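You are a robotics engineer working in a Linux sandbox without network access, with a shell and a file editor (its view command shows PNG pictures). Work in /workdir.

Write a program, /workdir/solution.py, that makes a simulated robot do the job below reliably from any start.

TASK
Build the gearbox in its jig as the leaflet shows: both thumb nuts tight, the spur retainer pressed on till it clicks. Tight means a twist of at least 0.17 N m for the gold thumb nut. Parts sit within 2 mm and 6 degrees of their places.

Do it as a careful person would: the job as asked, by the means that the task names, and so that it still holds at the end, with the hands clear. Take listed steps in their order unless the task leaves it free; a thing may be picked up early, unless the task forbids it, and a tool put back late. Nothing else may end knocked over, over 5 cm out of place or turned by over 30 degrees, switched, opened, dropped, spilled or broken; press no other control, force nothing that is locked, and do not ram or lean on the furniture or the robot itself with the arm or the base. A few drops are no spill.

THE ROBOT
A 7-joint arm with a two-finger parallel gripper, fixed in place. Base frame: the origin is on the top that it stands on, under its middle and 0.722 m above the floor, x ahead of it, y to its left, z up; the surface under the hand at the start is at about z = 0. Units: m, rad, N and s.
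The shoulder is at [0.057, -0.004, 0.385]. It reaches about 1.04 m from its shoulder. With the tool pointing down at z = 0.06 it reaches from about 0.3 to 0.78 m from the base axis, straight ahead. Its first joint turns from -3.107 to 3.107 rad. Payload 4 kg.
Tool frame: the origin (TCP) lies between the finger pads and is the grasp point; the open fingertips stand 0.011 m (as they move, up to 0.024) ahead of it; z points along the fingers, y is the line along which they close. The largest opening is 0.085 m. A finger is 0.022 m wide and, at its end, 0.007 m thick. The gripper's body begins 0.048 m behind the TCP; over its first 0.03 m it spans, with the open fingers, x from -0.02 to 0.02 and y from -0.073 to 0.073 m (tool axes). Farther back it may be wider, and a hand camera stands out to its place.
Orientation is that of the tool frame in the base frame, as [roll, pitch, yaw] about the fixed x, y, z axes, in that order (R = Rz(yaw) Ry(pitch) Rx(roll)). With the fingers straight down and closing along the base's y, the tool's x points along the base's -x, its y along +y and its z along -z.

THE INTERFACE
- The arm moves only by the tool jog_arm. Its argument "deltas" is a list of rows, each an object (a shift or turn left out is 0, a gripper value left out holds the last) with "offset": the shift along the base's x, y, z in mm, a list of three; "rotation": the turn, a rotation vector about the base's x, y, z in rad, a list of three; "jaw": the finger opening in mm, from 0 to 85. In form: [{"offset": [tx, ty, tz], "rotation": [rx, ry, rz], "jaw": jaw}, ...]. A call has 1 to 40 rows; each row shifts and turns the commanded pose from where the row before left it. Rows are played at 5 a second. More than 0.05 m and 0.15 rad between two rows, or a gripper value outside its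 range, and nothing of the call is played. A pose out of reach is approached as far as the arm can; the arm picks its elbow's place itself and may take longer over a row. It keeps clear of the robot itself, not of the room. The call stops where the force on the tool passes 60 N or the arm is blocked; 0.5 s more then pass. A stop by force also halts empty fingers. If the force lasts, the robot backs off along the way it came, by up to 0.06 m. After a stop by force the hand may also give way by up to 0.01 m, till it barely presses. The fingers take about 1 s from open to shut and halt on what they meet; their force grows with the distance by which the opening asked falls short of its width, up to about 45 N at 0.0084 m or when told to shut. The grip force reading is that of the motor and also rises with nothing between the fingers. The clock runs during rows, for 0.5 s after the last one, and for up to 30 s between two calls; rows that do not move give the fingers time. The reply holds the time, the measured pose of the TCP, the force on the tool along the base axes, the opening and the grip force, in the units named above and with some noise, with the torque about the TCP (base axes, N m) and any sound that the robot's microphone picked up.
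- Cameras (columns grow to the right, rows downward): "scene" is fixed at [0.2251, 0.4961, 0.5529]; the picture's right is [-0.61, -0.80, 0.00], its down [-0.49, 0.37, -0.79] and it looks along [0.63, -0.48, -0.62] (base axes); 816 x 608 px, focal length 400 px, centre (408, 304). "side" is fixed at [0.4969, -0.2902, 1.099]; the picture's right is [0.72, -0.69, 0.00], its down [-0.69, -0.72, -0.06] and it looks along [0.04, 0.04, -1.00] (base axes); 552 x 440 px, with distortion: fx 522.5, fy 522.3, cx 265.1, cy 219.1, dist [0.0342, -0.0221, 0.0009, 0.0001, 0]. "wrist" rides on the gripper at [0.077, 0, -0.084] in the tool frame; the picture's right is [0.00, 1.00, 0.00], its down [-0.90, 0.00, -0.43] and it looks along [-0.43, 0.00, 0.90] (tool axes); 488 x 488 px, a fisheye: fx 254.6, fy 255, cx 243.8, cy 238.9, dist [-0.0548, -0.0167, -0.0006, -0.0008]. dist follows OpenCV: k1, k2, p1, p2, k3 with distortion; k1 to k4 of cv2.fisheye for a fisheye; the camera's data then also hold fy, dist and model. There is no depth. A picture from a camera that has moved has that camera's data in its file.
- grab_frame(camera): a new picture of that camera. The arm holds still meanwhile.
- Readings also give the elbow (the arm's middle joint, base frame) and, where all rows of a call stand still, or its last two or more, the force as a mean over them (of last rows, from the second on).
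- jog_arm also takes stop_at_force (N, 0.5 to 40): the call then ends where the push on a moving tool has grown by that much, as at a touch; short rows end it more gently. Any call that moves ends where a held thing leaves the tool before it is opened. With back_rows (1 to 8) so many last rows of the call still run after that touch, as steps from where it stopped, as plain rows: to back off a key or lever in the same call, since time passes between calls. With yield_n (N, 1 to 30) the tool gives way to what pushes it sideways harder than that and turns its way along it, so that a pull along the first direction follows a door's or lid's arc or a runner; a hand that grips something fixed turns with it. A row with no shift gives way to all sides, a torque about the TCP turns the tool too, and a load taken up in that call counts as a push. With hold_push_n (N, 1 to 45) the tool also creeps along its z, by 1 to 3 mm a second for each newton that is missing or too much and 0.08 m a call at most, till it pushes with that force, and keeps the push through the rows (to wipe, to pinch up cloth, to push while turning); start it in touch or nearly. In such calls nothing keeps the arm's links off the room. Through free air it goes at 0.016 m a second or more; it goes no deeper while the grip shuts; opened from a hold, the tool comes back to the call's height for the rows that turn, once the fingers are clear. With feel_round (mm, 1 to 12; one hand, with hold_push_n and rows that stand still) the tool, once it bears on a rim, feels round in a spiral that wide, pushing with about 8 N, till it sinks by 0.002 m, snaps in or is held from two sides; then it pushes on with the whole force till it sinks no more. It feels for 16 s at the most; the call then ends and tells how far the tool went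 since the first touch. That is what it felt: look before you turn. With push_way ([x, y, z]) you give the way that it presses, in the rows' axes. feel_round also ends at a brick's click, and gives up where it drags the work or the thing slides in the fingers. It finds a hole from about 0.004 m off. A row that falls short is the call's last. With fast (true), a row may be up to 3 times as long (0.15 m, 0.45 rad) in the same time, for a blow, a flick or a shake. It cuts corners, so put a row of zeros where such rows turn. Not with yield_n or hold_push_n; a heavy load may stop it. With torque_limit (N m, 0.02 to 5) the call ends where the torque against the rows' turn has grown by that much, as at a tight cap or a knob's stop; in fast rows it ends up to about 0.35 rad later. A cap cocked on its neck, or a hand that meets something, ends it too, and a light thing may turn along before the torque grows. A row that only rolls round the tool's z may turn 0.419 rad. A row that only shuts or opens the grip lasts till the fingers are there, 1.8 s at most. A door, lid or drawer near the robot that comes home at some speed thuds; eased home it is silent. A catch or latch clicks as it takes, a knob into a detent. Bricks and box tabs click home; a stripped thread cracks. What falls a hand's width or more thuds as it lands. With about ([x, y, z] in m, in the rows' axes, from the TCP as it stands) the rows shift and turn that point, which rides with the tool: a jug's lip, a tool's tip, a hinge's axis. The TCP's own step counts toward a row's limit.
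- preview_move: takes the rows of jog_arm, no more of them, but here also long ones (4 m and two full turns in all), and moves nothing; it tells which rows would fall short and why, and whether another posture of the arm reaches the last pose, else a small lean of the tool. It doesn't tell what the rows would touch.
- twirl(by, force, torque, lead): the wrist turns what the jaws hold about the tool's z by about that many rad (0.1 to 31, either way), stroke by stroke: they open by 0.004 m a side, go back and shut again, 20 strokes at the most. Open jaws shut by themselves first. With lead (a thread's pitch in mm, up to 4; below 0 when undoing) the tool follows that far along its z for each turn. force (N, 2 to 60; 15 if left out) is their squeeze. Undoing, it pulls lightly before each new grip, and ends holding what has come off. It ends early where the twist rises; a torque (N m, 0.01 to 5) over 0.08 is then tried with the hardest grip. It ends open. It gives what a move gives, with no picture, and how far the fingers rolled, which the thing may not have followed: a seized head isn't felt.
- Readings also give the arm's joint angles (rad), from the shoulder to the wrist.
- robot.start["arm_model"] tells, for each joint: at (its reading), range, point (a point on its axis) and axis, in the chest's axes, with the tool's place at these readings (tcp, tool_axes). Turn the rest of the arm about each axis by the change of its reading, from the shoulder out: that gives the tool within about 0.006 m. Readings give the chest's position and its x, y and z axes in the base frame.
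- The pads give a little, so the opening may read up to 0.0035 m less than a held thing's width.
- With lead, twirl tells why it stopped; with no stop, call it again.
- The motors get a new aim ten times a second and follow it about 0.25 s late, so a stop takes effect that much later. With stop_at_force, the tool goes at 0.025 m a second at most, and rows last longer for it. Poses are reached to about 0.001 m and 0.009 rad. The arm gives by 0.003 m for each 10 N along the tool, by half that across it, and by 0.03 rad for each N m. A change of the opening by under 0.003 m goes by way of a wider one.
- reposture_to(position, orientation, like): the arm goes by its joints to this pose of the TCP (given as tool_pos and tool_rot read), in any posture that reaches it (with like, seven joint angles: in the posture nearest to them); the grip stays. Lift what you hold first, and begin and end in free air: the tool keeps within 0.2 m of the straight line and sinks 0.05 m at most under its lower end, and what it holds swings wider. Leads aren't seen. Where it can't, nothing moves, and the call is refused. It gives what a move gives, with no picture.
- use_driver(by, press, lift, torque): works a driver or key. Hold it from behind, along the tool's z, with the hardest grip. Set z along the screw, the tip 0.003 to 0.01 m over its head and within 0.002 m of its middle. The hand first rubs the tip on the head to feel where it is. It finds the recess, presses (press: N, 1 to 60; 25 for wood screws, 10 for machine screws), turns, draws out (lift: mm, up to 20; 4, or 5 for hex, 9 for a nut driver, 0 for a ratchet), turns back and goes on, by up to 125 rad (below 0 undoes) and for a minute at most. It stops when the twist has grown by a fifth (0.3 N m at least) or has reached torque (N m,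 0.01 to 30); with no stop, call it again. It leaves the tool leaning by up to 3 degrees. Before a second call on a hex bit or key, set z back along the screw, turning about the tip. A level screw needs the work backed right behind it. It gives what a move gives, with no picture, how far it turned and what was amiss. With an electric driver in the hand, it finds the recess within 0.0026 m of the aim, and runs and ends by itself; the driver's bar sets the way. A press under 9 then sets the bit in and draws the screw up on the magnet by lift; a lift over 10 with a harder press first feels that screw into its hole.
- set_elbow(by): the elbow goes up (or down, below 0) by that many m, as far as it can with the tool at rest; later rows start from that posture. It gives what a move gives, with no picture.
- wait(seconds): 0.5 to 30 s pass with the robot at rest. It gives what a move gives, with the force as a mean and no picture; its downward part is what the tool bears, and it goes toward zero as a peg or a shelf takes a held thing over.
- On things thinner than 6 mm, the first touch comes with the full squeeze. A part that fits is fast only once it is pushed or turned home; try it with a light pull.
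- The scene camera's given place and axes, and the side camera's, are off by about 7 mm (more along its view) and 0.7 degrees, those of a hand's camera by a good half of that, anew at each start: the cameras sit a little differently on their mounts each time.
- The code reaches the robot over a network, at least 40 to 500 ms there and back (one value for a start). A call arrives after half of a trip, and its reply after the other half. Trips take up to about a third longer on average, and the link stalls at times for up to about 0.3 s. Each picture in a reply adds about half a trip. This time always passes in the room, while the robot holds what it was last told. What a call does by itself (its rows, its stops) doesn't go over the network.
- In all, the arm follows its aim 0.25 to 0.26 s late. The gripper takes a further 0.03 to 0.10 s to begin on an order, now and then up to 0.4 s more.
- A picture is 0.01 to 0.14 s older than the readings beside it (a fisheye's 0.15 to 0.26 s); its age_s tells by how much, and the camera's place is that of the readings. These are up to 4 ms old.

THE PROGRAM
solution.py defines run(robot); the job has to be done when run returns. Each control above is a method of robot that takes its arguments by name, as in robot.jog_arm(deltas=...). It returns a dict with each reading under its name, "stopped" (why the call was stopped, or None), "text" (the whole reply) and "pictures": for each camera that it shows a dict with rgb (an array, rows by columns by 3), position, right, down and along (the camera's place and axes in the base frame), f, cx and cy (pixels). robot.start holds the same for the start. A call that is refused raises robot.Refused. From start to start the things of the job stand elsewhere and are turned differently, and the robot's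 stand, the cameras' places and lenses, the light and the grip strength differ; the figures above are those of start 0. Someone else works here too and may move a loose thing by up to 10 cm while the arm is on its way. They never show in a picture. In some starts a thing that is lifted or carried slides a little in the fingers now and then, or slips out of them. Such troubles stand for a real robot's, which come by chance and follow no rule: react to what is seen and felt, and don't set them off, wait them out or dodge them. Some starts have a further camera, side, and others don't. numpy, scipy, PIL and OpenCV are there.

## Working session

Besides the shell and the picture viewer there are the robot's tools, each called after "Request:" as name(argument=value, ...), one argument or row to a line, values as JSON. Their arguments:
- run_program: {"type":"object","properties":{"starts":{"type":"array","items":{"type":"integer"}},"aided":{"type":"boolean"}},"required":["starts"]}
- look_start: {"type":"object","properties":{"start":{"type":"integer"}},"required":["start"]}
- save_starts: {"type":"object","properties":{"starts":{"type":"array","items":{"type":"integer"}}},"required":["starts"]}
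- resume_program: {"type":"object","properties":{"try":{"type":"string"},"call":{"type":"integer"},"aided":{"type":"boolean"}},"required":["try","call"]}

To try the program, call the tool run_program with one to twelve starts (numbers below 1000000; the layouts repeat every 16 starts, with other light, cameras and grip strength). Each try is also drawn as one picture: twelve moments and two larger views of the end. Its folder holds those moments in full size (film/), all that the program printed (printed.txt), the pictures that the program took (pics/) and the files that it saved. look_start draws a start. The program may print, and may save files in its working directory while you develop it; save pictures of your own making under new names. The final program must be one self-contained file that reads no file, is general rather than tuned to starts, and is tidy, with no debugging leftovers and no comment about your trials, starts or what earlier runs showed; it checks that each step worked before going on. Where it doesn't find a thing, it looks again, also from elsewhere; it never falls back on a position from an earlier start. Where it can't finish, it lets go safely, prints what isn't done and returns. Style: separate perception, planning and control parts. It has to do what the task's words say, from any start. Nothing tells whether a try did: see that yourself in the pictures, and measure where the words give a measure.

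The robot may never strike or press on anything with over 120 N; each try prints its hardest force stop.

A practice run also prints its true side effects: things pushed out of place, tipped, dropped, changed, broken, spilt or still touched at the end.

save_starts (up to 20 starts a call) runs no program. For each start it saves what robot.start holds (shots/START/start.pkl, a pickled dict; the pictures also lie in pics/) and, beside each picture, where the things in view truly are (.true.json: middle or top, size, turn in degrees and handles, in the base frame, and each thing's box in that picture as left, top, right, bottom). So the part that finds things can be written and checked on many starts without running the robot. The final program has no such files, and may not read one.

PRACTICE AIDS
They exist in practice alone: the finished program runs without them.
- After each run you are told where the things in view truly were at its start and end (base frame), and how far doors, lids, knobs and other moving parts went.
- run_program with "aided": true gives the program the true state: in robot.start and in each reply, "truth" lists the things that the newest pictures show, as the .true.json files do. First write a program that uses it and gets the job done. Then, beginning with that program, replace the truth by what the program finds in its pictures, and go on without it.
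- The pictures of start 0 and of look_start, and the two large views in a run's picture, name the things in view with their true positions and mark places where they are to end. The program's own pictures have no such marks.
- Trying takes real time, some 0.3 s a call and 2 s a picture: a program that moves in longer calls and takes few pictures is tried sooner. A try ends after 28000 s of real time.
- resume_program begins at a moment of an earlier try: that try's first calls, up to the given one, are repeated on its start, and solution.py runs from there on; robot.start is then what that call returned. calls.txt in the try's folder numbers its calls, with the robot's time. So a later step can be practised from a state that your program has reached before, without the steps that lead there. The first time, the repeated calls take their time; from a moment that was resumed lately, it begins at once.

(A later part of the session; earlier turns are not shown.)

```bash
cd /workdir; cat dev/mock.py | cut -c1-240
```

```text
# kinematic mock: python3 dev/mock.py [drop probability] [seed] [layouts...]
import sys; sys.path.insert(0,'/workdir/dev')
from data import *
import sol
from scipy.spatial import Delaunay
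W=pickle.load(open('/workdir/tmp/worlds.pkl','rb'))
PD=float(sys.argv[1]) if len(sys.argv)>1 else 0; rng=np.random.default_rng(int(sys.argv[2]) if len(sys.argv)>2 else 0)
class Robot:
    class Refused(Exception): pass
    def __init__(s,start): s.start=start; s.tool=None; s.open=85.; s.held=None; s.t=0; s.roll=0; s.hold=None; s.log=[]; s.n=0
    def reply(s,stopped=None,text=''):
        q=posture(s.tool); s.q=s.q if q is None else q; s.n+=1
        if q is None: s.log.append('NOPOSTURE')
        return dict(tool_pos=s.tool.p/1000,tool_rot=Rotation.from_matrix(s.tool.R).as_euler('xyz'),force=[0,0,0],opening=s.open/1000,stopped=stopped,text=text or stopped or '',**{'joint angles':s.q})
    def wait(s,seconds): return s.reply()
    def grab_frame(s,camera): return s.start
    def twirl(s,**k):
        s.roll+=1; s.open=32; s.tool=s.tool.turned(.3*UP,s.tool.p) if posture(s.tool.turned(.3*UP,s.tool.p)) is not None else s.tool
        n=min((p for p in B.parts if p.kind is NUT),key=lambda p:norm(p.true.p-s.tool.p)); n.true=Pose(at_height(n.true.p,max(48,n.true.p[2]-2)),n.true.R)
        return s.reply(None,'stopped: rose to the torque' if s.roll%3==0 else '')
    def reposture_to(s,position,orientation,like):
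        old=s.tool; s.tool=Pose(np.array(position)*1000,Rotation.from_euler('xyz',orientation).as_matrix())
        if s.held and rng.random()<PD:
            p=s.held[0]; k=p.kind; tilt=rng.choice([0,*k.rests]) if k.is_round else 0
            for i in range(200):
                c=old.p+(s.tool.p-old.p)*rng.random()+rng.normal(size=3)*(15+i/3); on=polygon_distance(B.jig.local(c),JIG_PLATE)<0
                f=resting(k,at_height(c,12*on),rng.random()*6.28,tilt)
                if distances(f.cloud[f.cloud[:,2]>12*on+3],B.cloud(p)).min()>2.5: break
            p.true=f.pose; s.held=None; s.open=0; s.log.append('DROP %s t%.0f %s'%(k.name,np.degrees(tilt),B.jig.local(c)[:2].round())); return s.reply('the held thing left the tool')
        return s.reply()
    def jog_arm(s,deltas,stop_at_force=None,hold_push_n=None,**k):
        assert 1<=len(deltas)<=40
        for d in deltas:
            assert norm(d.get('offset',[0]*3))<=50 and norm(d.get('rotation',[0]*3))<=.15
            s.tool=Pose(s.tool.p+d.get('offset',0),rot(d.get('rotation',[0,0,0]))@s.tool.R)
            if 'jaw' in d:
                if s.held:
                    p=s.held[0]; p.true=s.tool@s.held[1]; s.held=None
                    if p.kind.reversible and p.true.tilt>3: p.true=p.true@overturned(p.kind)
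                s.open=d['jaw']
                if not s.open and s.hold is not None and s.hold.loose:
                    p=min((p for p in B.parts if p not in B.built),key=lambda p:norm(p.true(p.kind.middle)-s.tool(20*UP))); s.held=(p,s.tool.inverse()@p.true); s.open=s.hold.width; s.log.append('PINCH '+p.kind.name)
                elif not s.open:
                    for p in B.parts:
                        for h in p.kind.holds:
                            g=Grip(h,p.true.inverse()@s.tool)
                            if p not in B.built and contact_length(g)>2 and abs(g.pose.local(h.x*X)[1])<2 and abs(A.opening-h.width-10)<2: s.held=(p,s.tool.inverse()@p.true); s.open=h.width; g.lean>.01 and s.log.append('%s lean%.0f/%.0f w%d
            if s.held and stop_at_force:
                p=s.held[0]; P=s.tool@s.held[1]; st=STEPS[len(B.built)]
                floor=12+st.z+st.proud if norm((P.p-B.place_of(st).p)[:2])<3 else 0
                low=P(p.kind.cloud)[:,2].min()
                if low<floor: s.tool=s.tool.shifted((floor-low)*UP); return s.reply('touch')
            elif stop_at_force and s.open<16:
                p=min((p for p in B.parts if p not in B.built),key=lambda p:norm(p.true.p-s.tool.p)); st=STEPS[len(B.built)]; tip=s.tool(tip_reach(s.open)*UP)
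                floor=12+st.z+p.kind.height
                if st.proud and tip[2]<floor: s.tool=s.tool.shifted((floor-tip[2])*UP); p.true=Pose(at_height(p.true.p,12+st.z),p.true.R); return s.reply('touch')
        return s.reply(None,'click' if hold_push_n else '')
def near(kind,pose,r): return [Part(kind,p.true,.6) for p in B.parts if p.kind is kind and norm((p.true(kind.middle)-pose(kind.middle))[:2])<r]
sol.fit_level=lambda part,v,r,b=():([Part(part.kind,part.pose.shifted(at_height(f.middle-part.middle,0)),.6) for f in near(part.kind,part.pose,r)] or [Part(part.kind,part.pose)])[0]
sol.fit_held=lambda p,v,*a:p
sol.fit_anew=sol.fit_level
def fg(s,n,v):
    for part,step in zip(s.built,STEPS): part.pose=s.place_of(step)
    return True
Bench.fit_gearbox=fg
Bench.fit_place=lambda s,st,v:s.place_of(st)
Bench.fit_on_station=lambda s,p,pose,*a:(near(p.kind,pose,3) or [Part(p.kind,pose)])[0]
sol.prominence=lambda p,v:p.score
sol.fit_askew=lambda p,*a:p
sol.Mosaic=lambda *a:None
Bench.fits_in_place=lambda *a:[]
Bench.best_fit=lambda s,p,g,v,r:(near(p.kind,g.pose,r) or [Part(p.kind,g.pose)])[0]
Bench.sightings=lambda s,p,m,v:[Part(p.kind,p.true,.5)]
sol.print=lambda *a:R.log.append('!! '+a[0]) if 'slipped' not in a[0] else 0
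def mapb(self):
    global B,A; B=self.bench; A=self.arm; B.obstacles=w['ob']; B.fixtures=w['fx']; B.screws=np.zeros((1,3)); B.gearbox=B.jig=jig=Pose(*w['jig']); self.floor=0
    B.parts=[Part(KINDS[n],Pose(p,R),.5) for n,p,R in w['parts']]; self.overview=[1]; self.surveyed=[jig.p]
    for p in B.parts: p.true=p.pose
    g=Chart(jig.p,500,12).xy.reshape(-1,2); B.bare_table=at_height(g[Delaunay(np.array([p.pose.p[:2] for p in B.parts]+[[0,0]])).find_simplex(g)>=0],0)
    R.tool=Pose(jig.p+180*UP,attitude(bearing_of(jig.p-SHOULDER))); A.call('wait',seconds=1)
_g=Arm.grasp
def gr(a,h):
    R.hold=h; r=_g(a,h); R.hold=None; return r
Arm.grasp=gr
Scout.map_bench=mapb; Scout.map_heights=lambda *a:0
for s,w in W.items():
    if sys.argv[3:] and str(s) not in sys.argv[3:]: continue
    R=Robot(pickle.load(open('/workdir/shots/0/start.pkl','rb'))); t0=time.time(); sol.run(R)
    print(s,'%.0fs %d calls'%(time.time()-t0,R.n),' | '.join(R.log),flush=True)
```

```bash
cd /workdir; sed -i 's/elif stop_at_force and s.open<16:/elif stop_at_force and s.open<20:/; s/if st.proud and tip\[2\]<floor:/if (st.proud or st.kind in SNUG) and tip[2]<floor:/' dev/mock.py; (timeout 150 python dev/mock.py 0.0 3 0 2 5 9 1 3 2>&1 | sed 's/calls .*lean[^!]*/calls /' | cut -c1-200) & (timeout 150 python dev/mock.py 0.0 3 11 13 14 7 6 10 2>&1 | sed 's/calls .*lean[^!]*/calls /' | cut -c1-200); wait; cp solution.py tmp/final_c.py; md5sum solution.py; awk 'length>120' solution.py | wc -l
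```

```text
6 14s 437 calls !! The gearbox is built.
7 14s 428 calls !! The gearbox is built.
10 15s 439 calls !! The gearbox is built.
11 15s 467 calls !! The gearbox is built.
13 15s 440 calls !! The gearbox is built.
14 15s 424 calls !! The gearbox is built.
0 15s 450 calls !! The gearbox is built.
1 17s 423 calls !! The gearbox is built.
2 14s 465 calls !! The gearbox is built.
3 16s 447 calls !! The gearbox is built.
5 15s 443 calls !! The gearbox is built.
9 32s 473 calls !! The gearbox is built.
0a303c47f15e91cd62a6f3d734c896f2  solution.py
0
```

Request:
run_program(
  starts=[146,147,148,149,150,151,152,153,154,155,156,157],
)

```text
start 146: the program ran to its end; ended at 1543 s after 739 calls; force stops 0; side effects: none; picture: runs/032_start146/film.png
truly, at the start (base frame, m): gearbox case middle [0.65, -0.198, 0.026], turned -24.0 degrees; small red bearing middle [0.395, -0.243, 0.004], turned 91.0 degrees; large blue bearing middle [0.299, -0.196, 0.004], turned -94.0 degrees; small red bearing middle [0.309, -0.395, 0.004], turned -169.0 degrees; large blue bearing middle [0.424, -0.192, 0.004], turned 33.0 degrees; idler pin middle [0.719, -0.294, 0.011], turned 115.0 degrees; top shaft middle [0.634, -0.52, 0.031], turned 56.0 degrees; differential gear middle [0.801, -0.468, 0.021], turned 52.0 degrees; idler gear middle [0.623, -0.456, 0.006], turned 59.0 degrees; gearbox cover middle [0.472, -0.047, 0.016], turned 148.0 degrees; slipper plate middle [0.849, -0.533, 0.004], turned 36.0 degrees; yellow spur gear middle [0.525, -0.488, 0.004], turned 135.0 degrees; gold thumb nut middle [0.498, -0.336, 0.006], turned -115.0 degrees; gold thumb nut middle [0.725, -0.34, 0.006], turned 11.0 degrees; spur retainer middle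 [0.433, -0.368, 0.007], turned -147.0 degrees; new rotor middle [0.318, 0.057, 0.057], turned -45.0 degrees
truly, at the end (base frame, m): gearbox case middle [0.591, -0.316, 0.038], turned -45.0 degrees; small red bearing middle [0.568, -0.292, 0.025], turned 46.0 degrees; large blue bearing middle [0.615, -0.34, 0.052], turned -117.0 degrees; small red bearing middle [0.568, -0.292, 0.052], turned -161.0 degrees; large blue bearing middle [0.615, -0.34, 0.025], turned 15.0 degrees; top shaft middle [0.568, -0.292, 0.052], turned 61.0 degrees; differential gear middle [0.615, -0.34, 0.042], turned 52.0 degrees; idler gear middle [0.586, -0.311, 0.035], turned 127.0 degrees; gearbox cover middle [0.592, -0.316, 0.036], turned -45.0 degrees; slipper plate middle [0.568, -0.292, 0.06], turned -139.0 degrees; yellow spur gear middle [0.568, -0.292, 0.068], turned 132.0 degrees; gold thumb nut middle [0.645, -0.371, 0.054], turned -140.0 degrees; gold thumb nut middle [0.537, -0.261, 0.054], turned 56.0 degrees; spur retainer middle [0.568, -0.292, 0.079], turned -142.0 degrees; gearbox leaflet middle [0.843, -0.121, 0.133], turned -44.0 degrees
gold thumb nut: the gold thumb nut is not where it was seen
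The gearbox is built.

start 147: the program ran to its end; ended at 1583 s after 708 calls; force stops 0; side effects: none; picture: runs/032_start147/film.png
truly, at the start (base frame, m): gearbox case middle [0.079, -0.648, 0.026], turned -153.0 degrees; small red bearing middle [0.329, -0.36, 0.004], turned -104.0 degrees; large blue bearing middle [0.12, -0.362, 0.004], turned 42.0 degrees; small red bearing middle [0.339, -0.434, 0.004], turned 130.0 degrees; large blue bearing middle [0.256, -0.714, 0.004], turned -133.0 degrees; idler pin middle [0.351, -0.537, 0.011], turned -83.0 degrees; top shaft middle [0.274, -0.839, 0.031], turned -75.0 degrees; differential gear middle [0.311, -0.595, 0.021], turned -104.0 degrees; idler gear middle [0.312, -0.692, 0.006], turned 27.0 degrees; gearbox cover middle [0.26, -0.263, 0.016], turned -172.0 degrees; slipper plate middle [0.062, -0.43, 0.004], turned -96.0 degrees; yellow spur gear middle [0.176, -0.791, 0.004], turned -14.0 degrees; gold thumb nut middle [0.199, -0.695, 0.006], turned -108.0 degrees; gold thumb nut middle [0.156, -0.491, 0.006], turned 20.0 degrees; spur retainer middle [0.096, -0.307, 0.007], turned -95.0 degrees; new rotor middle [0.315, -0.085, 0.057], turned -90.0 degrees
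truly, at the end (base frame, m): gearbox case middle [0.245, -0.541, 0.038], turned -90.0 degrees; small red bearing middle [0.245, -0.507, 0.052], turned -120.0 degrees; large blue bearing middle [0.245, -0.574, 0.052], turned 18.0 degrees; small red bearing middle [0.245, -0.507, 0.025], turned 120.0 degrees; large blue bearing middle [0.245, -0.574, 0.025], turned -125.0 degrees; idler pin middle [0.245, -0.534, 0.032], turned -89.0 degrees; top shaft middle [0.245, -0.507, 0.052], turned -59.0 degrees; differential gear middle [0.245, -0.574, 0.042], turned -96.0 degrees; idler gear middle [0.245, -0.534, 0.035], turned 117.0 degrees; gearbox cover middle [0.245, -0.541, 0.036], turned -90.0 degrees; slipper plate middle [0.245, -0.507, 0.06], turned -136.0 degrees; yellow spur gear middle [0.245, -0.507, 0.068], turned -21.0 degrees; gold thumb nut middle [0.245, -0.464, 0.054], turned -126.0 degrees; gold thumb nut middle [0.245, -0.618, 0.054], turned -24.0 degrees; spur retainer middle [0.245, -0.507, 0.079], turned -91.0 degrees; gearbox leaflet middle [0.527, -0.661, 0.133], turned -83.0 degrees
The gearbox is built.

start 148: the program ran to its end; ended at 1660 s after 669 calls; force stops 0; side effects: none; picture: runs/032_start148/film.png
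truly, at the start (base frame, m): gearbox case middle [0.561, 0.057, 0.026], turned -36.0 degrees; small red bearing middle [0.351, 0.067, 0.004], turned -34.0 degrees; large blue bearing middle [0.637, -0.04, 0.004], turned -27.0 degrees; small red bearing middle [0.493, -0.193, 0.004], turned 66.0 degrees; large blue bearing middle [0.365, -0.195, 0.004], turned 106.0 degrees; idler pin middle [0.85, -0.145, 0.011], turned -158.0 degrees; top shaft middle [0.427, -0.163, 0.031], turned -137.0 degrees; differential gear middle [0.65, -0.059, 0.021], turned 43.0 degrees; idler gear middle [0.705, -0.337, 0.006], turned -17.0 degrees; gearbox cover middle [0.392, 0.191, 0.016], turned 97.0 degrees; slipper plate middle [0.407, -0.011, 0.004], turned 11.0 degrees; yellow spur gear middle [0.541, -0.326, 0.004], turned 85.0 degrees; gold thumb nut middle [0.744, -0.262, 0.006], turned -178.0 degrees; gold thumb nut middle [0.674, -0.221, 0.006], turned 110.0 degrees; spur retainer middle [0.222, -0.162, 0.007], turned 120.0 degrees
truly, at the end (base frame, m): gearbox case middle [0.521, -0.104, 0.038], turned -45.0 degrees; small red bearing middle [0.497, -0.08, 0.052], turned -26.0 degrees; large blue bearing middle [0.544, -0.128, 0.052], turned 1.0 degrees; small red bearing middle [0.497, -0.08, 0.025], turned 104.0 degrees; large blue bearing middle [0.544, -0.128, 0.025], turned 114.0 degrees; idler pin middle [0.516, -0.099, 0.032], turned 178.0 degrees; top shaft middle [0.497, -0.08, 0.052], turned -134.0 degrees; differential gear middle [0.544, -0.128, 0.042], turned 4.0 degrees; idler gear middle [0.516, -0.099, 0.035], turned -43.0 degrees; gearbox cover middle [0.521, -0.104, 0.036], turned -45.0 degrees; slipper plate middle [0.497, -0.08, 0.06], turned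 4.0 degrees; yellow spur gear middle [0.497, -0.08, 0.068], turned 89.0 degrees; gold thumb nut middle [0.467, -0.049, 0.054], turned 163.0 degrees; gold thumb nut middle [0.575, -0.159, 0.054], turned 58.0 degrees; spur retainer middle [0.497, -0.08, 0.079], turned 124.0 degrees; gearbox leaflet middle [0.761, 0.104, 0.133], turned -47.0 degrees
The gearbox is built.

start 149: the program ran to its end; ended at 1768 s after 725 calls; force stops 0; side effects: none; picture: runs/032_start149/film.png
truly, at the start (base frame, m): gearbox case middle [0.724, -0.12, 0.026], turned -41.0 degrees; small red bearing middle [0.342, -0.196, 0.004], turned -129.0 degrees; large blue bearing middle [0.52, 0.117, 0.004], turned -146.0 degrees; small red bearing middle [0.54, -0.258, 0.004], turned -40.0 degrees; large blue bearing middle [0.372, -0.327, 0.004], turned -112.0 degrees; idler pin middle [0.494, -0.233, 0.011], turned -106.0 degrees; top shaft middle [0.509, -0.315, 0.031], turned 123.0 degrees; differential gear middle [0.799, -0.28, 0.021], turned -72.0 degrees; idler gear middle [0.58, -0.44, 0.006], turned 119.0 degrees; gearbox cover middle [0.455, -0.01, 0.016], turned 108.0 degrees; slipper plate middle [0.789, -0.553, 0.004], turned 102.0 degrees; yellow spur gear middle [0.745, -0.424, 0.004], turned -16.0 degrees; gold thumb nut middle [0.683, -0.532, 0.006], turned -121.0 degrees; gold thumb nut middle [0.573, -0.366, 0.006], turned 90.0 degrees; spur retainer middle [0.455, -0.28, 0.007], turned 150.0 degrees
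truly, at the end (base frame, m): gearbox case middle [0.626, -0.21, 0.038], turned -46.0 degrees; small red bearing middle [0.603, -0.186, 0.052], turned -121.0 degrees; large blue bearing middle [0.65, -0.234, 0.052], turned -144.0 degrees; small red bearing middle [0.602, -0.185, 0.025], turned -59.0 degrees; large blue bearing middle [0.649, -0.233, 0.025], turned -120.0 degrees; top shaft middle [0.602, -0.185, 0.052], turned 119.0 degrees; differential gear middle [0.649, -0.234, 0.042], turned -73.0 degrees; idler gear middle [0.621, -0.205, 0.035], turned 49.0 degrees; gearbox cover middle [0.626, -0.21, 0.036], turned -46.0 degrees; slipper plate middle [0.603, -0.186, 0.06], turned 110.0 degrees; yellow spur gear middle [0.602, -0.186, 0.068], turned -13.0 degrees; gold thumb nut middle [0.573, -0.155, 0.054], turned -117.0 degrees; gold thumb nut middle [0.68, -0.265, 0.054], turned 50.0 degrees; spur retainer middle [0.602, -0.185, 0.079], turned 147.0 degrees; gearbox leaflet middle [0.889, -0.072, 0.133], turned -44.0 degrees
The gearbox is built.

start 150: the program ran to its end; ended at 1596 s after 763 calls; force stops 0; side effects: none; picture: runs/032_start150/film.png
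truly, at the start (base frame, m): gearbox case middle [0.332, -0.467, 0.026], turned -87.0 degrees; small red bearing middle [-0.028, -0.384, 0.004], turned 115.0 degrees; large blue bearing middle [0.276, -0.274, 0.004], turned -149.0 degrees; small red bearing middle [0.266, -0.41, 0.004], turned -175.0 degrees; large blue bearing middle [-0.002, -0.315, 0.004], turned 174.0 degrees; idler pin middle [0.177, -0.843, 0.011], turned -134.0 degrees; top shaft middle [0.262, -0.521, 0.031], turned 139.0 degrees; differential gear middle [0.417, -0.764, 0.021], turned -92.0 degrees; idler gear middle [0.243, -0.782, 0.006], turned -93.0 degrees; gearbox cover middle [0.184, -0.263, 0.016], turned 109.0 degrees; slipper plate middle [0.127, -0.777, 0.004], turned 63.0 degrees; yellow spur gear middle [-0.003, -0.515, 0.004], turned 41.0 degrees; gold thumb nut middle [0.095, -0.517, 0.006], turned 61.0 degrees; gold thumb nut middle [0.179, -0.675, 0.006], turned 158.0 degrees; spur retainer middle [0.048, -0.403, 0.007], turned 156.0 degrees; gearbox leaflet middle [0.492, -0.496, 0.133], turned -90.0 degrees
truly, at the end (base frame, m): gearbox case middle [0.195, -0.492, 0.038], turned -90.0 degrees; small red bearing middle [0.194, -0.458, 0.052], turned 120.0 degrees; large blue bearing middle [0.194, -0.524, 0.025], turned -171.0 degrees; small red bearing middle [0.194, -0.458, 0.025], turned 60.0 degrees; large blue bearing middle [0.194, -0.525, 0.052], turned 180.0 degrees; idler pin middle [0.195, -0.485, 0.032], turned -139.0 degrees; top shaft middle [0.194, -0.458, 0.052], turned 142.0 degrees; differential gear middle [0.194, -0.525, 0.042], turned -122.0 degrees; idler gear middle [0.195, -0.485, 0.035], turned -90.0 degrees; gearbox cover middle [0.195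, -0.492, 0.036], turned -90.0 degrees; slipper plate middle [0.194, -0.458, 0.06], turned 63.0 degrees; yellow spur gear middle [0.194, -0.458, 0.068], turned 44.0 degrees; gold thumb nut middle [0.194, -0.569, 0.054], turned 8.0 degrees; gold thumb nut middle [0.195, -0.415, 0.054], turned 135.0 degrees; spur retainer middle [0.194, -0.458, 0.079], turned 154.0 degrees; gearbox leaflet middle [0.492, -0.496, 0.133], turned -90.0 degrees
small red bearing: the small red bearing is not where it was seen
small red bearing: it slipped out of the fingers
gearbox cover: it has swung in the fingers
The gearbox is built.

start 151: the program ran to its end; ended at 1460 s after 678 calls; force stops 0; side effects: none; picture: runs/032_start151/film.png
truly, at the start (base frame, m): gearbox case middle [0.493, 0.397, 0.026], turned -18.0 degrees; small red bearing middle [0.372, 0.183, 0.004], turned 116.0 degrees; large blue bearing middle [0.472, 0.216, 0.004], turned 136.0 degrees; small red bearing middle [0.152, 0.302, 0.004], turned 105.0 degrees; large blue bearing middle [0.221, 0.303, 0.004], turned -149.0 degrees; idler pin middle [0.324, 0.399, 0.011], turned -125.0 degrees; top shaft middle [0.771, 0.208, 0.031], turned 30.0 degrees; differential gear middle [0.681, 0.095, 0.021], turned 63.0 degrees; idler gear middle [0.626, 0.349, 0.006], turned -80.0 degrees; gearbox cover middle [0.248, 0.466, 0.016], turned 2.0 degrees; slipper plate middle [0.655, 0.232, 0.004], turned 33.0 degrees; yellow spur gear middle [0.784, 0.389, 0.004], turned 38.0 degrees; gold thumb nut middle [0.563, 0.152, 0.006], turned -67.0 degrees; gold thumb nut middle [0.706, 0.341, 0.006], turned 95.0 degrees; spur retainer middle [0.292, 0.124, 0.007], turned 158.0 degrees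; new rotor middle [-0.015, 0.365, 0.057], turned 0.0 degrees
truly, at the end (base frame, m): gearbox case middle [0.441, 0.295, 0.038], turned -1.0 degrees; small red bearing middle [0.408, 0.295, 0.025], turned 124.0 degrees; large blue bearing middle [0.474, 0.295, 0.025], turned 145.0 degrees; small red bearing middle [0.407, 0.296, 0.052], turned 100.0 degrees; large blue bearing middle [0.474, 0.295, 0.052], turned -126.0 degrees; idler pin middle [0.434, 0.295, 0.032], turned -123.0 degrees; top shaft middle [0.408, 0.296, 0.052], turned 36.0 degrees; differential gear middle [0.474, 0.294, 0.042], turned 85.0 degrees; idler gear middle [0.434, 0.295, 0.035], turned -44.0 degrees; gearbox cover middle [0.441, 0.295, 0.036], turned 0.0 degrees; slipper plate middle [0.407, 0.296, 0.06], turned 39.0 degrees; yellow spur gear middle [0.407, 0.296, 0.068], turned 48.0 degrees; gold thumb nut middle [0.518, 0.294, 0.054], turned -119.0 degrees; gold thumb nut middle [0.364, 0.296, 0.054], turned 67.0 degrees; spur retainer middle [0.408, 0.296, 0.079], turned 160.0 degrees; gearbox leaflet middle [0.457, 0.61, 0.133], turned 0.0 degrees
The gearbox is built.

start 152: the program ran to its end; ended at 1813 s after 682 calls; force stops 0; side effects: none; picture: runs/032_start152/film.png
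truly, at the start (base frame, m): gearbox case middle [0.361, 0.323, 0.026], turned 0.0 degrees; small red bearing middle [0.406, 0.045, 0.004], turned 154.0 degrees; large blue bearing middle [0.239, 0.094, 0.004], turned 164.0 degrees; small red bearing middle [0.336, -0.027, 0.004], turned -112.0 degrees; large blue bearing middle [0.272, 0.218, 0.004], turned -109.0 degrees; top shaft middle [0.753, 0.124, 0.031], turned 57.0 degrees; differential gear middle [0.675, 0.033, 0.021], turned -62.0 degrees; idler gear middle [0.463, 0.058, 0.006], turned -72.0 degrees; gearbox cover middle [0.159, 0.318, 0.016], turned 151.0 degrees; slipper plate middle [0.773, 0.407, 0.004], turned 6.0 degrees; yellow spur gear middle [0.691, 0.2, 0.004], turned -38.0 degrees; gold thumb nut middle [0.503, 0.296, 0.006], turned -171.0 degrees; gold thumb nut middle [0.624, 0.225, 0.006], turned 72.0 degrees; spur retainer middle [0.398, 0.097, 0.007], turned -73.0 degrees; gearbox leaflet middle [0.478, 0.483, 0.133], turned -2.0 degrees; new rotor middle [-0.015, 0.265, 0.057], turned 0.0 degrees
truly, at the end (base frame, m): gearbox case middle [0.442, 0.196, 0.038], turned 0.0 degrees; small red bearing middle [0.407, 0.195, 0.025], turned 138.0 degrees; large blue bearing middle [0.475, 0.196, 0.052], turned 171.0 degrees; small red bearing middle [0.407, 0.196, 0.052], turned -106.0 degrees; large blue bearing middle [0.475, 0.196, 0.025], turned -112.0 degrees; top shaft middle [0.407, 0.196, 0.052], turned 55.0 degrees; differential gear middle [0.474, 0.196, 0.042], turned -89.0 degrees; idler gear middle [0.435, 0.196, 0.035], turned -153.0 degrees; gearbox cover middle [0.441, 0.196, 0.036], turned 0.0 degrees; slipper plate middle [0.407, 0.195, 0.06], turned 7.0 degrees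; yellow spur gear middle [0.407, 0.196, 0.068], turned -6.0 degrees; gold thumb nut middle [0.519, 0.196, 0.054], turned 156.0 degrees; gold thumb nut middle [0.365, 0.195, 0.054], turned 53.0 degrees; spur retainer middle [0.407, 0.196, 0.079], turned -82.0 degrees; gearbox leaflet middle [0.478, 0.483, 0.133], turned -2.0 degrees
The gearbox is built.

start 153: the program ran to its end; ended at 1603 s after 721 calls; force stops 0; side effects: none; picture: runs/032_start153/film.png
truly, at the start (base frame, m): gearbox case middle [0.419, 0.238, 0.026], turned 112.0 degrees; small red bearing middle [0.357, 0.465, 0.004], turned -78.0 degrees; large blue bearing middle [0.163, 0.197, 0.004], turned 128.0 degrees; small red bearing middle [0.138, 0.417, 0.004], turned 151.0 degrees; large blue bearing middle [0.18, 0.324, 0.004], turned 105.0 degrees; idler pin middle [0.221, 0.181, 0.011], turned 67.0 degrees; top shaft middle [0.329, -0.019, 0.008], turned 93.0 degrees; differential gear middle [0.299, 0.087, 0.021], turned -3.0 degrees; idler gear middle [0.133, 0.13, 0.006], turned 138.0 degrees; gearbox cover middle [0.381, 0.561, 0.016], turned -27.0 degrees; slipper plate middle [0.225, 0.061, 0.004], turned 40.0 degrees; yellow spur gear middle [0.251, -0.065, 0.004], turned 16.0 degrees; gold thumb nut middle [0.354, 0.085, 0.006], turned -124.0 degrees; gold thumb nut middle [0.176, -0.028, 0.006], turned -144.0 degrees; spur retainer middle [0.192, 0.379, 0.007], turned -108.0 degrees; gearbox leaflet middle [0.609, 0.259, 0.133], turned -88.0 degrees
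truly, at the end (base frame, m): gearbox case middle [0.295, 0.259, 0.038], turned -89.0 degrees; small red bearing middle [0.295, 0.293, 0.025], turned -118.0 degrees; large blue bearing middle [0.295, 0.225, 0.052], turned 141.0 degrees; small red bearing middle [0.295, 0.293, 0.052], turned 155.0 degrees; large blue bearing middle [0.295, 0.225, 0.025], turned 82.0 degrees; idler pin middle [0.295, 0.265, 0.032], turned 68.0 degrees; top shaft middle [0.295, 0.293, 0.052], turned 97.0 degrees; differential gear middle [0.295, 0.225, 0.042], turned -27.0 degrees; idler gear middle [0.295, 0.265, 0.035], turned -162.0 degrees; gearbox cover middle [0.295, 0.259, 0.036], turned -89.0 degrees; slipper plate middle [0.295, 0.293, 0.06], turned 39.0 degrees; yellow spur gear middle [0.295, 0.293, 0.068], turned 5.0 degrees; gold thumb nut middle [0.296, 0.182, 0.054], turned -155.0 degrees; gold thumb nut middle [0.295, 0.336, 0.054], turned -146.0 degrees; spur retainer middle [0.295, 0.293, 0.079], turned -110.0 degrees; gearbox leaflet middle [0.609, 0.259, 0.133], turned -88.0 degrees
The gearbox is built.

start 154: the program ran to its end; ended at 1570 s after 731 calls; force stops 0; side effects: none; picture: runs/032_start154/film.png
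truly, at the start (base frame, m): gearbox case middle [0.524, -0.088, 0.026], turned -134.0 degrees; small red bearing middle [0.469, 0.168, 0.004], turned 175.0 degrees; large blue bearing middle [0.586, 0.088, 0.004], turned -158.0 degrees; small red bearing middle [0.282, 0.113, 0.004], turned -178.0 degrees; large blue bearing middle [0.583, 0.244, 0.004], turned -121.0 degrees; top shaft middle [0.259, -0.365, 0.031], turned 48.0 degrees; differential gear middle [0.211, -0.189, 0.021], turned -41.0 degrees; idler gear middle [0.258, -0.017, 0.006], turned 56.0 degrees; gearbox cover middle [0.451, 0.308, 0.016], turned 51.0 degrees; slipper plate middle [0.415, 0.145, 0.004], turned -123.0 degrees; yellow spur gear middle [0.179, -0.255, 0.004], turned -135.0 degrees; gold thumb nut middle [0.273, -0.12, 0.006], turned -148.0 degrees; gold thumb nut middle [0.472, -0.219, 0.006], turned 39.0 degrees; spur retainer middle [0.482, 0.099, 0.007], turned -145.0 degrees; gearbox leaflet middle [0.617, -0.256, 0.133], turned -134.0 degrees
truly, at the end (base frame, m): gearbox case middle [0.393, -0.026, 0.038], turned -134.0 degrees; small red bearing middle [0.416, -0.001, 0.052], turned -166.0 degrees; large blue bearing middle [0.37, -0.05, 0.025], turned 172.0 degrees; small red bearing middle [0.416, -0.001, 0.025], turned -155.0 degrees; large blue bearing middle [0.37, -0.05, 0.052], turned -124.0 degrees; top shaft middle [0.417, -0.001, 0.052], turned 49.0 degrees; differential gear middle [0.37, -0.05, 0.042], turned -38.0 degrees; idler gear middle [0.397, -0.021, 0.035], turned 116.0 degrees; gearbox cover middle [0.393, -0.026, 0.036], turned -134.0 degrees; slipper plate middle [0.416, -0.001, 0.06], turned -146.0 degrees; yellow spur gear middle [0.416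, -0.001, 0.068], turned -137.0 degrees; gold thumb nut middle [0.447, 0.03, 0.054], turned -153.0 degrees; gold thumb nut middle [0.339, -0.081, 0.054], turned 16.0 degrees; spur retainer middle [0.417, -0.001, 0.079], turned -148.0 degrees; gearbox leaflet middle [0.617, -0.256, 0.133], turned -134.0 degrees
gold thumb nut: it slipped out of the fingers
The gearbox is built.

start 155: the program ran to its end; ended at 1655 s after 735 calls; force stops 0; side effects: none; picture: runs/032_start155/film.png
truly, at the start (base frame, m): gearbox case middle [0.686, -0.074, 0.026], turned 144.0 degrees; small red bearing middle [0.42, -0.257, 0.004], turned -83.0 degrees; large blue bearing middle [0.48, -0.049, 0.004], turned -93.0 degrees; small red bearing middle [0.396, -0.187, 0.004], turned 162.0 degrees; large blue bearing middle [0.572, -0.278, 0.004], turned 88.0 degrees; idler pin middle [0.859, -0.385, 0.011], turned 108.0 degrees; top shaft middle [0.534, -0.316, 0.031], turned -5.0 degrees; differential gear middle [0.719, -0.308, 0.021], turned 49.0 degrees; idler gear middle [0.893, -0.411, 0.006], turned -46.0 degrees; gearbox cover middle [0.537, 0.077, 0.016], turned -61.0 degrees; slipper plate middle [0.822, -0.461, 0.004], turned 163.0 degrees; yellow spur gear middle [0.794, -0.327, 0.004], turned 124.0 degrees; gold thumb nut middle [0.567, -0.384, 0.006], turned -35.0 degrees; gold thumb nut middle [0.747, -0.437, 0.006], turned 48.0 degrees; spur retainer middle [0.423, -0.029, 0.007], turned -105.0 degrees
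truly, at the end (base frame, m): gearbox case middle [0.627, -0.21, 0.038], turned -45.0 degrees; small red bearing middle [0.602, -0.186, 0.025], turned -107.0 degrees; large blue bearing middle [0.65, -0.233, 0.052], turned -85.0 degrees; small red bearing middle [0.602, -0.186, 0.052], turned 165.0 degrees; large blue bearing middle [0.65, -0.234, 0.025], turned 83.0 degrees; idler pin middle [0.622, -0.205, 0.032], turned 112.0 degrees; top shaft middle [0.603, -0.186, 0.052], turned 3.0 degrees; differential gear middle [0.65, -0.233, 0.042], turned 53.0 degrees; idler gear middle [0.622, -0.205, 0.035], turned -50.0 degrees; gearbox cover middle [0.627, -0.21, 0.036], turned -45.0 degrees; slipper plate middle [0.602, -0.186, 0.06], turned 167.0 degrees; yellow spur gear middle [0.602, -0.186, 0.068], turned 129.0 degrees; gold thumb nut middle [0.681, -0.265, 0.054], turned -70.0 degrees; gold thumb nut middle [0.572, -0.155, 0.054], turned 48.0 degrees; spur retainer middle [0.603, -0.186, 0.079], turned -98.0 degrees; gearbox leaflet middle [0.845, 0.023, 0.133], turned -46.0 degrees
The gearbox is built.

start 156: the program ran to its end; ended at 1623 s after 720 calls; force stops 0; side effects: none; picture: runs/032_start156/film.png
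truly, at the start (base frame, m): gearbox case middle [0.324, -0.536, 0.026], turned 66.0 degrees; small red bearing middle [0.215, -0.338, 0.004], turned -32.0 degrees; large blue bearing middle [0.368, -0.304, 0.004], turned 29.0 degrees; small red bearing middle [0.293, -0.296, 0.004], turned 62.0 degrees; large blue bearing middle [0.136, -0.352, 0.004], turned -79.0 degrees; idler pin middle [0.142, -0.488, 0.011], turned 77.0 degrees; top shaft middle [0.273, -0.349, 0.031], turned -147.0 degrees; differential gear middle [0.031, -0.759, 0.021], turned -160.0 degrees; idler gear middle [0.256, -0.824, 0.006], turned -141.0 degrees; gearbox cover middle [-0.001, -0.41, 0.016], turned -79.0 degrees; slipper plate middle [0.107, -0.759, 0.004], turned -107.0 degrees; yellow spur gear middle [0.042, -0.609, 0.004], turned 39.0 degrees; gold thumb nut middle [0.131, -0.816, 0.006], turned 47.0 degrees; gold thumb nut middle [0.075, -0.463, 0.006], turned -18.0 degrees; spur retainer middle [0.234, -0.269, 0.007], turned 18.0 degrees
truly, at the end (base frame, m): gearbox case middle [0.196, -0.541, 0.038], turned -89.0 degrees; small red bearing middle [0.195, -0.507, 0.025], turned 8.0 degrees; large blue bearing middle [0.196, -0.574, 0.052], turned 27.0 degrees; small red bearing middle [0.195, -0.507, 0.052], turned 61.0 degrees; large blue bearing middle [0.196, -0.574, 0.025], turned -47.0 degrees; idler pin middle [0.195, -0.534, 0.032], turned 88.0 degrees; top shaft middle [0.195, -0.507, 0.052], turned -145.0 degrees; differential gear middle [0.196, -0.574, 0.042], turned -164.0 degrees; idler gear middle [0.195, -0.534, 0.035], turned -150.0 degrees; gearbox cover middle [0.196, -0.541, 0.036], turned -89.0 degrees; slipper plate middle [0.195, -0.507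, 0.06], turned -106.0 degrees; yellow spur gear middle [0.195, -0.507, 0.068], turned 55.0 degrees; gold thumb nut middle [0.195, -0.464, 0.054], turned 45.0 degrees; gold thumb nut middle [0.196, -0.618, 0.054], turned -88.0 degrees; spur retainer middle [0.195, -0.507, 0.079], turned 40.0 degrees; gearbox leaflet middle [0.511, -0.49, 0.133], turned -88.0 degrees
yellow spur gear: it slipped out of the fingers
The gearbox is built.

start 157: the program ran to its end; ended at 1512 s after 706 calls; force stops 0; side effects: none; picture: runs/032_start157/film.png
truly, at the start (base frame, m): gearbox case middle [0.422, 0.292, 0.026], turned -77.0 degrees; small red bearing middle [0.172, 0.315, 0.004], turned 55.0 degrees; large blue bearing middle [0.37, 0.493, 0.004], turned -168.0 degrees; small red bearing middle [0.186, 0.544, 0.004], turned -40.0 degrees; large blue bearing middle [0.22, 0.333, 0.004], turned 84.0 degrees; idler pin middle [0.305, 0.102, 0.011], turned -14.0 degrees; top shaft middle [0.197, 0.22, 0.031], turned 76.0 degrees; differential gear middle [0.211, 0.046, 0.021], turned 62.0 degrees; idler gear middle [0.254, -0.052, 0.006], turned -16.0 degrees; gearbox cover middle [0.446, 0.489, 0.016], turned 88.0 degrees; slipper plate middle [0.1, 0.295, 0.004], turned 72.0 degrees; yellow spur gear middle [0.328, 0.025, 0.004], turned 170.0 degrees; gold thumb nut middle [0.4, -0.075, 0.006], turned -32.0 degrees; gold thumb nut middle [0.197, -0.076, 0.006], turned -40.0 degrees; spur retainer middle [0.388, 0.618, 0.007], turned 112.0 degrees; gearbox leaflet middle [0.603, 0.261, 0.133], turned -89.0 degrees
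truly, at the end (base frame, m): gearbox case middle [0.295, 0.258, 0.038], turned -90.0 degrees; small red bearing middle [0.296, 0.293, 0.025], turned 86.0 degrees; large blue bearing middle [0.296, 0.225, 0.052], turned 168.0 degrees; small red bearing middle [0.296, 0.292, 0.052], turned -41.0 degrees; large blue bearing middle [0.296, 0.225, 0.025], turned 111.0 degrees; top shaft middle [0.296, 0.292, 0.052], turned 79.0 degrees; differential gear middle [0.296, 0.225, 0.042], turned 39.0 degrees; idler gear middle [0.295, 0.265, 0.035], turned 67.0 degrees; gearbox cover middle [0.296, 0.259, 0.036], turned -90.0 degrees; slipper plate middle [0.296, 0.292, 0.06], turned 59.0 degrees; yellow spur gear middle [0.296, 0.292, 0.068], turned 166.0 degrees; gold thumb nut middle [0.295, 0.335, 0.054], turned -73.0 degrees; gold thumb nut middle [0.296, 0.181, 0.054], turned -26.0 degrees; spur retainer middle [0.296, 0.292, 0.079], turned 111.0 degrees; gearbox leaflet middle [0.603, 0.261, 0.133], turned -89.0 degrees
The gearbox is built.
```

View /workdir/runs/032_start150/film.png

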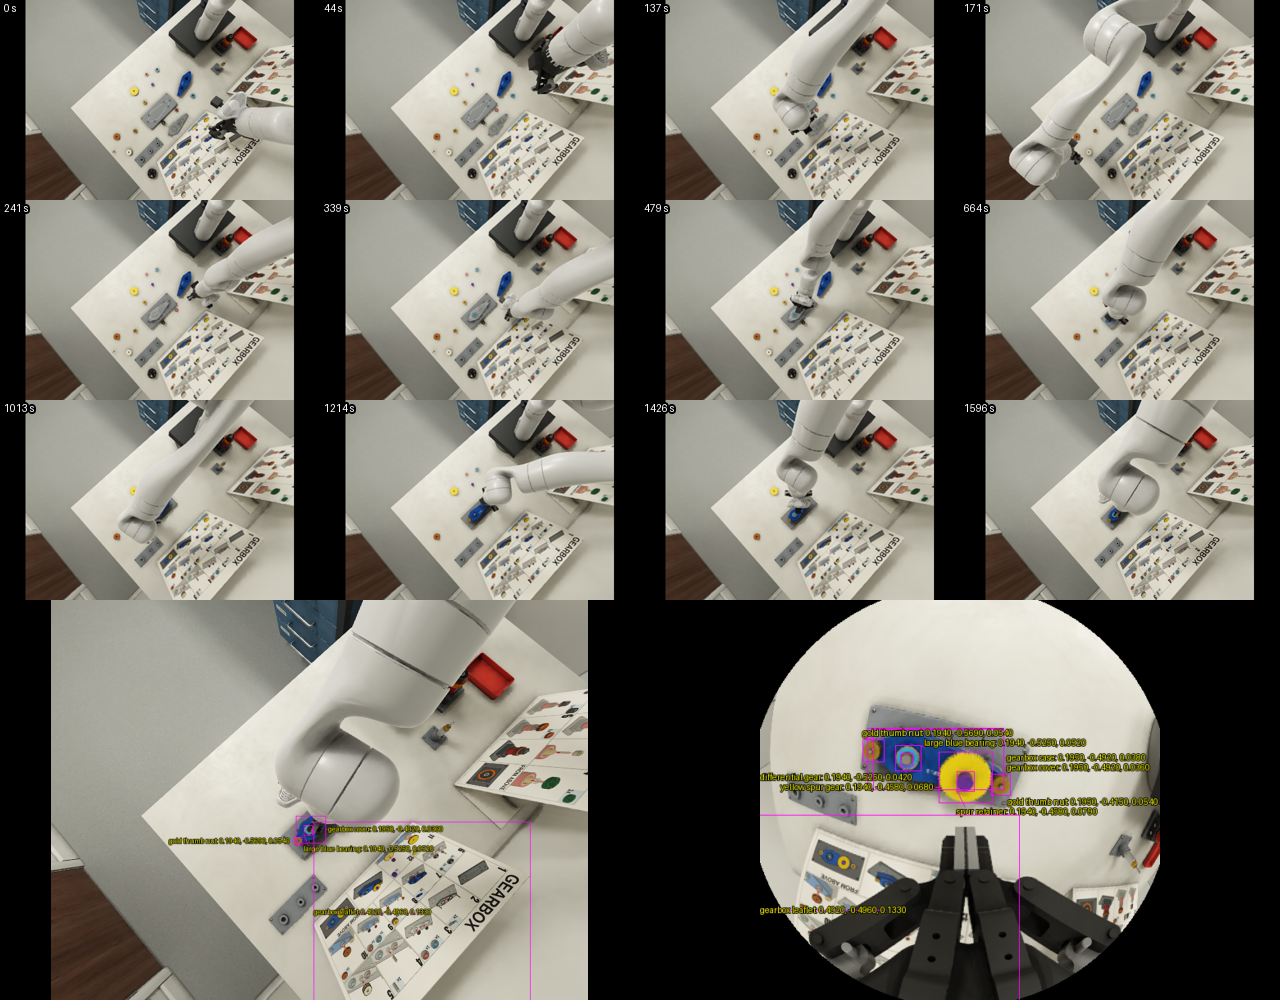

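```bash
cd /workdir; md5sum solution.py runs/032_start157/solution.py; wc -l solution.py; grep -n -i "open(\|pickle\|truth\|debug\|trial\|imwrite\|np.load" solution.py; grep -n "print(" solution.py; grep -n "^# [A-Z]" solution.py
```

```text
0a303c47f15e91cd62a6f3d734c896f2  solution.py
0a303c47f15e91cd62a6f3d734c896f2  runs/032_start157/solution.py
2236 solution.py
1993:            print(f"{step.kind.name}: {trouble}")
2116:                print(f"{self.part.kind.name}: {trouble}")
2231:        print("The gearbox is built.")
2234:        print(f"Stopped because {trouble}. Not built in: {missing}.")
19:# Geometry
160:# Models: the kit and the robot
377:# Perception: pictures and the camera's calibration
380:# For each colour: its hue and the spread of it in degrees, and the least saturation that counts.
624:# Perception: fitting a part's model to pictures
855:# Perception: finding things on the table
1178:# Planning: postures, clearances, routes and viewpoints
1355:# Planning: grips and places
1581:# Control: the arm
1723:# Control: looking round
1948:# Control: handling the parts
1952:# Squeeze and torque for each round of strokes; less torque once the pads are found to slip.
2220:# The job
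```

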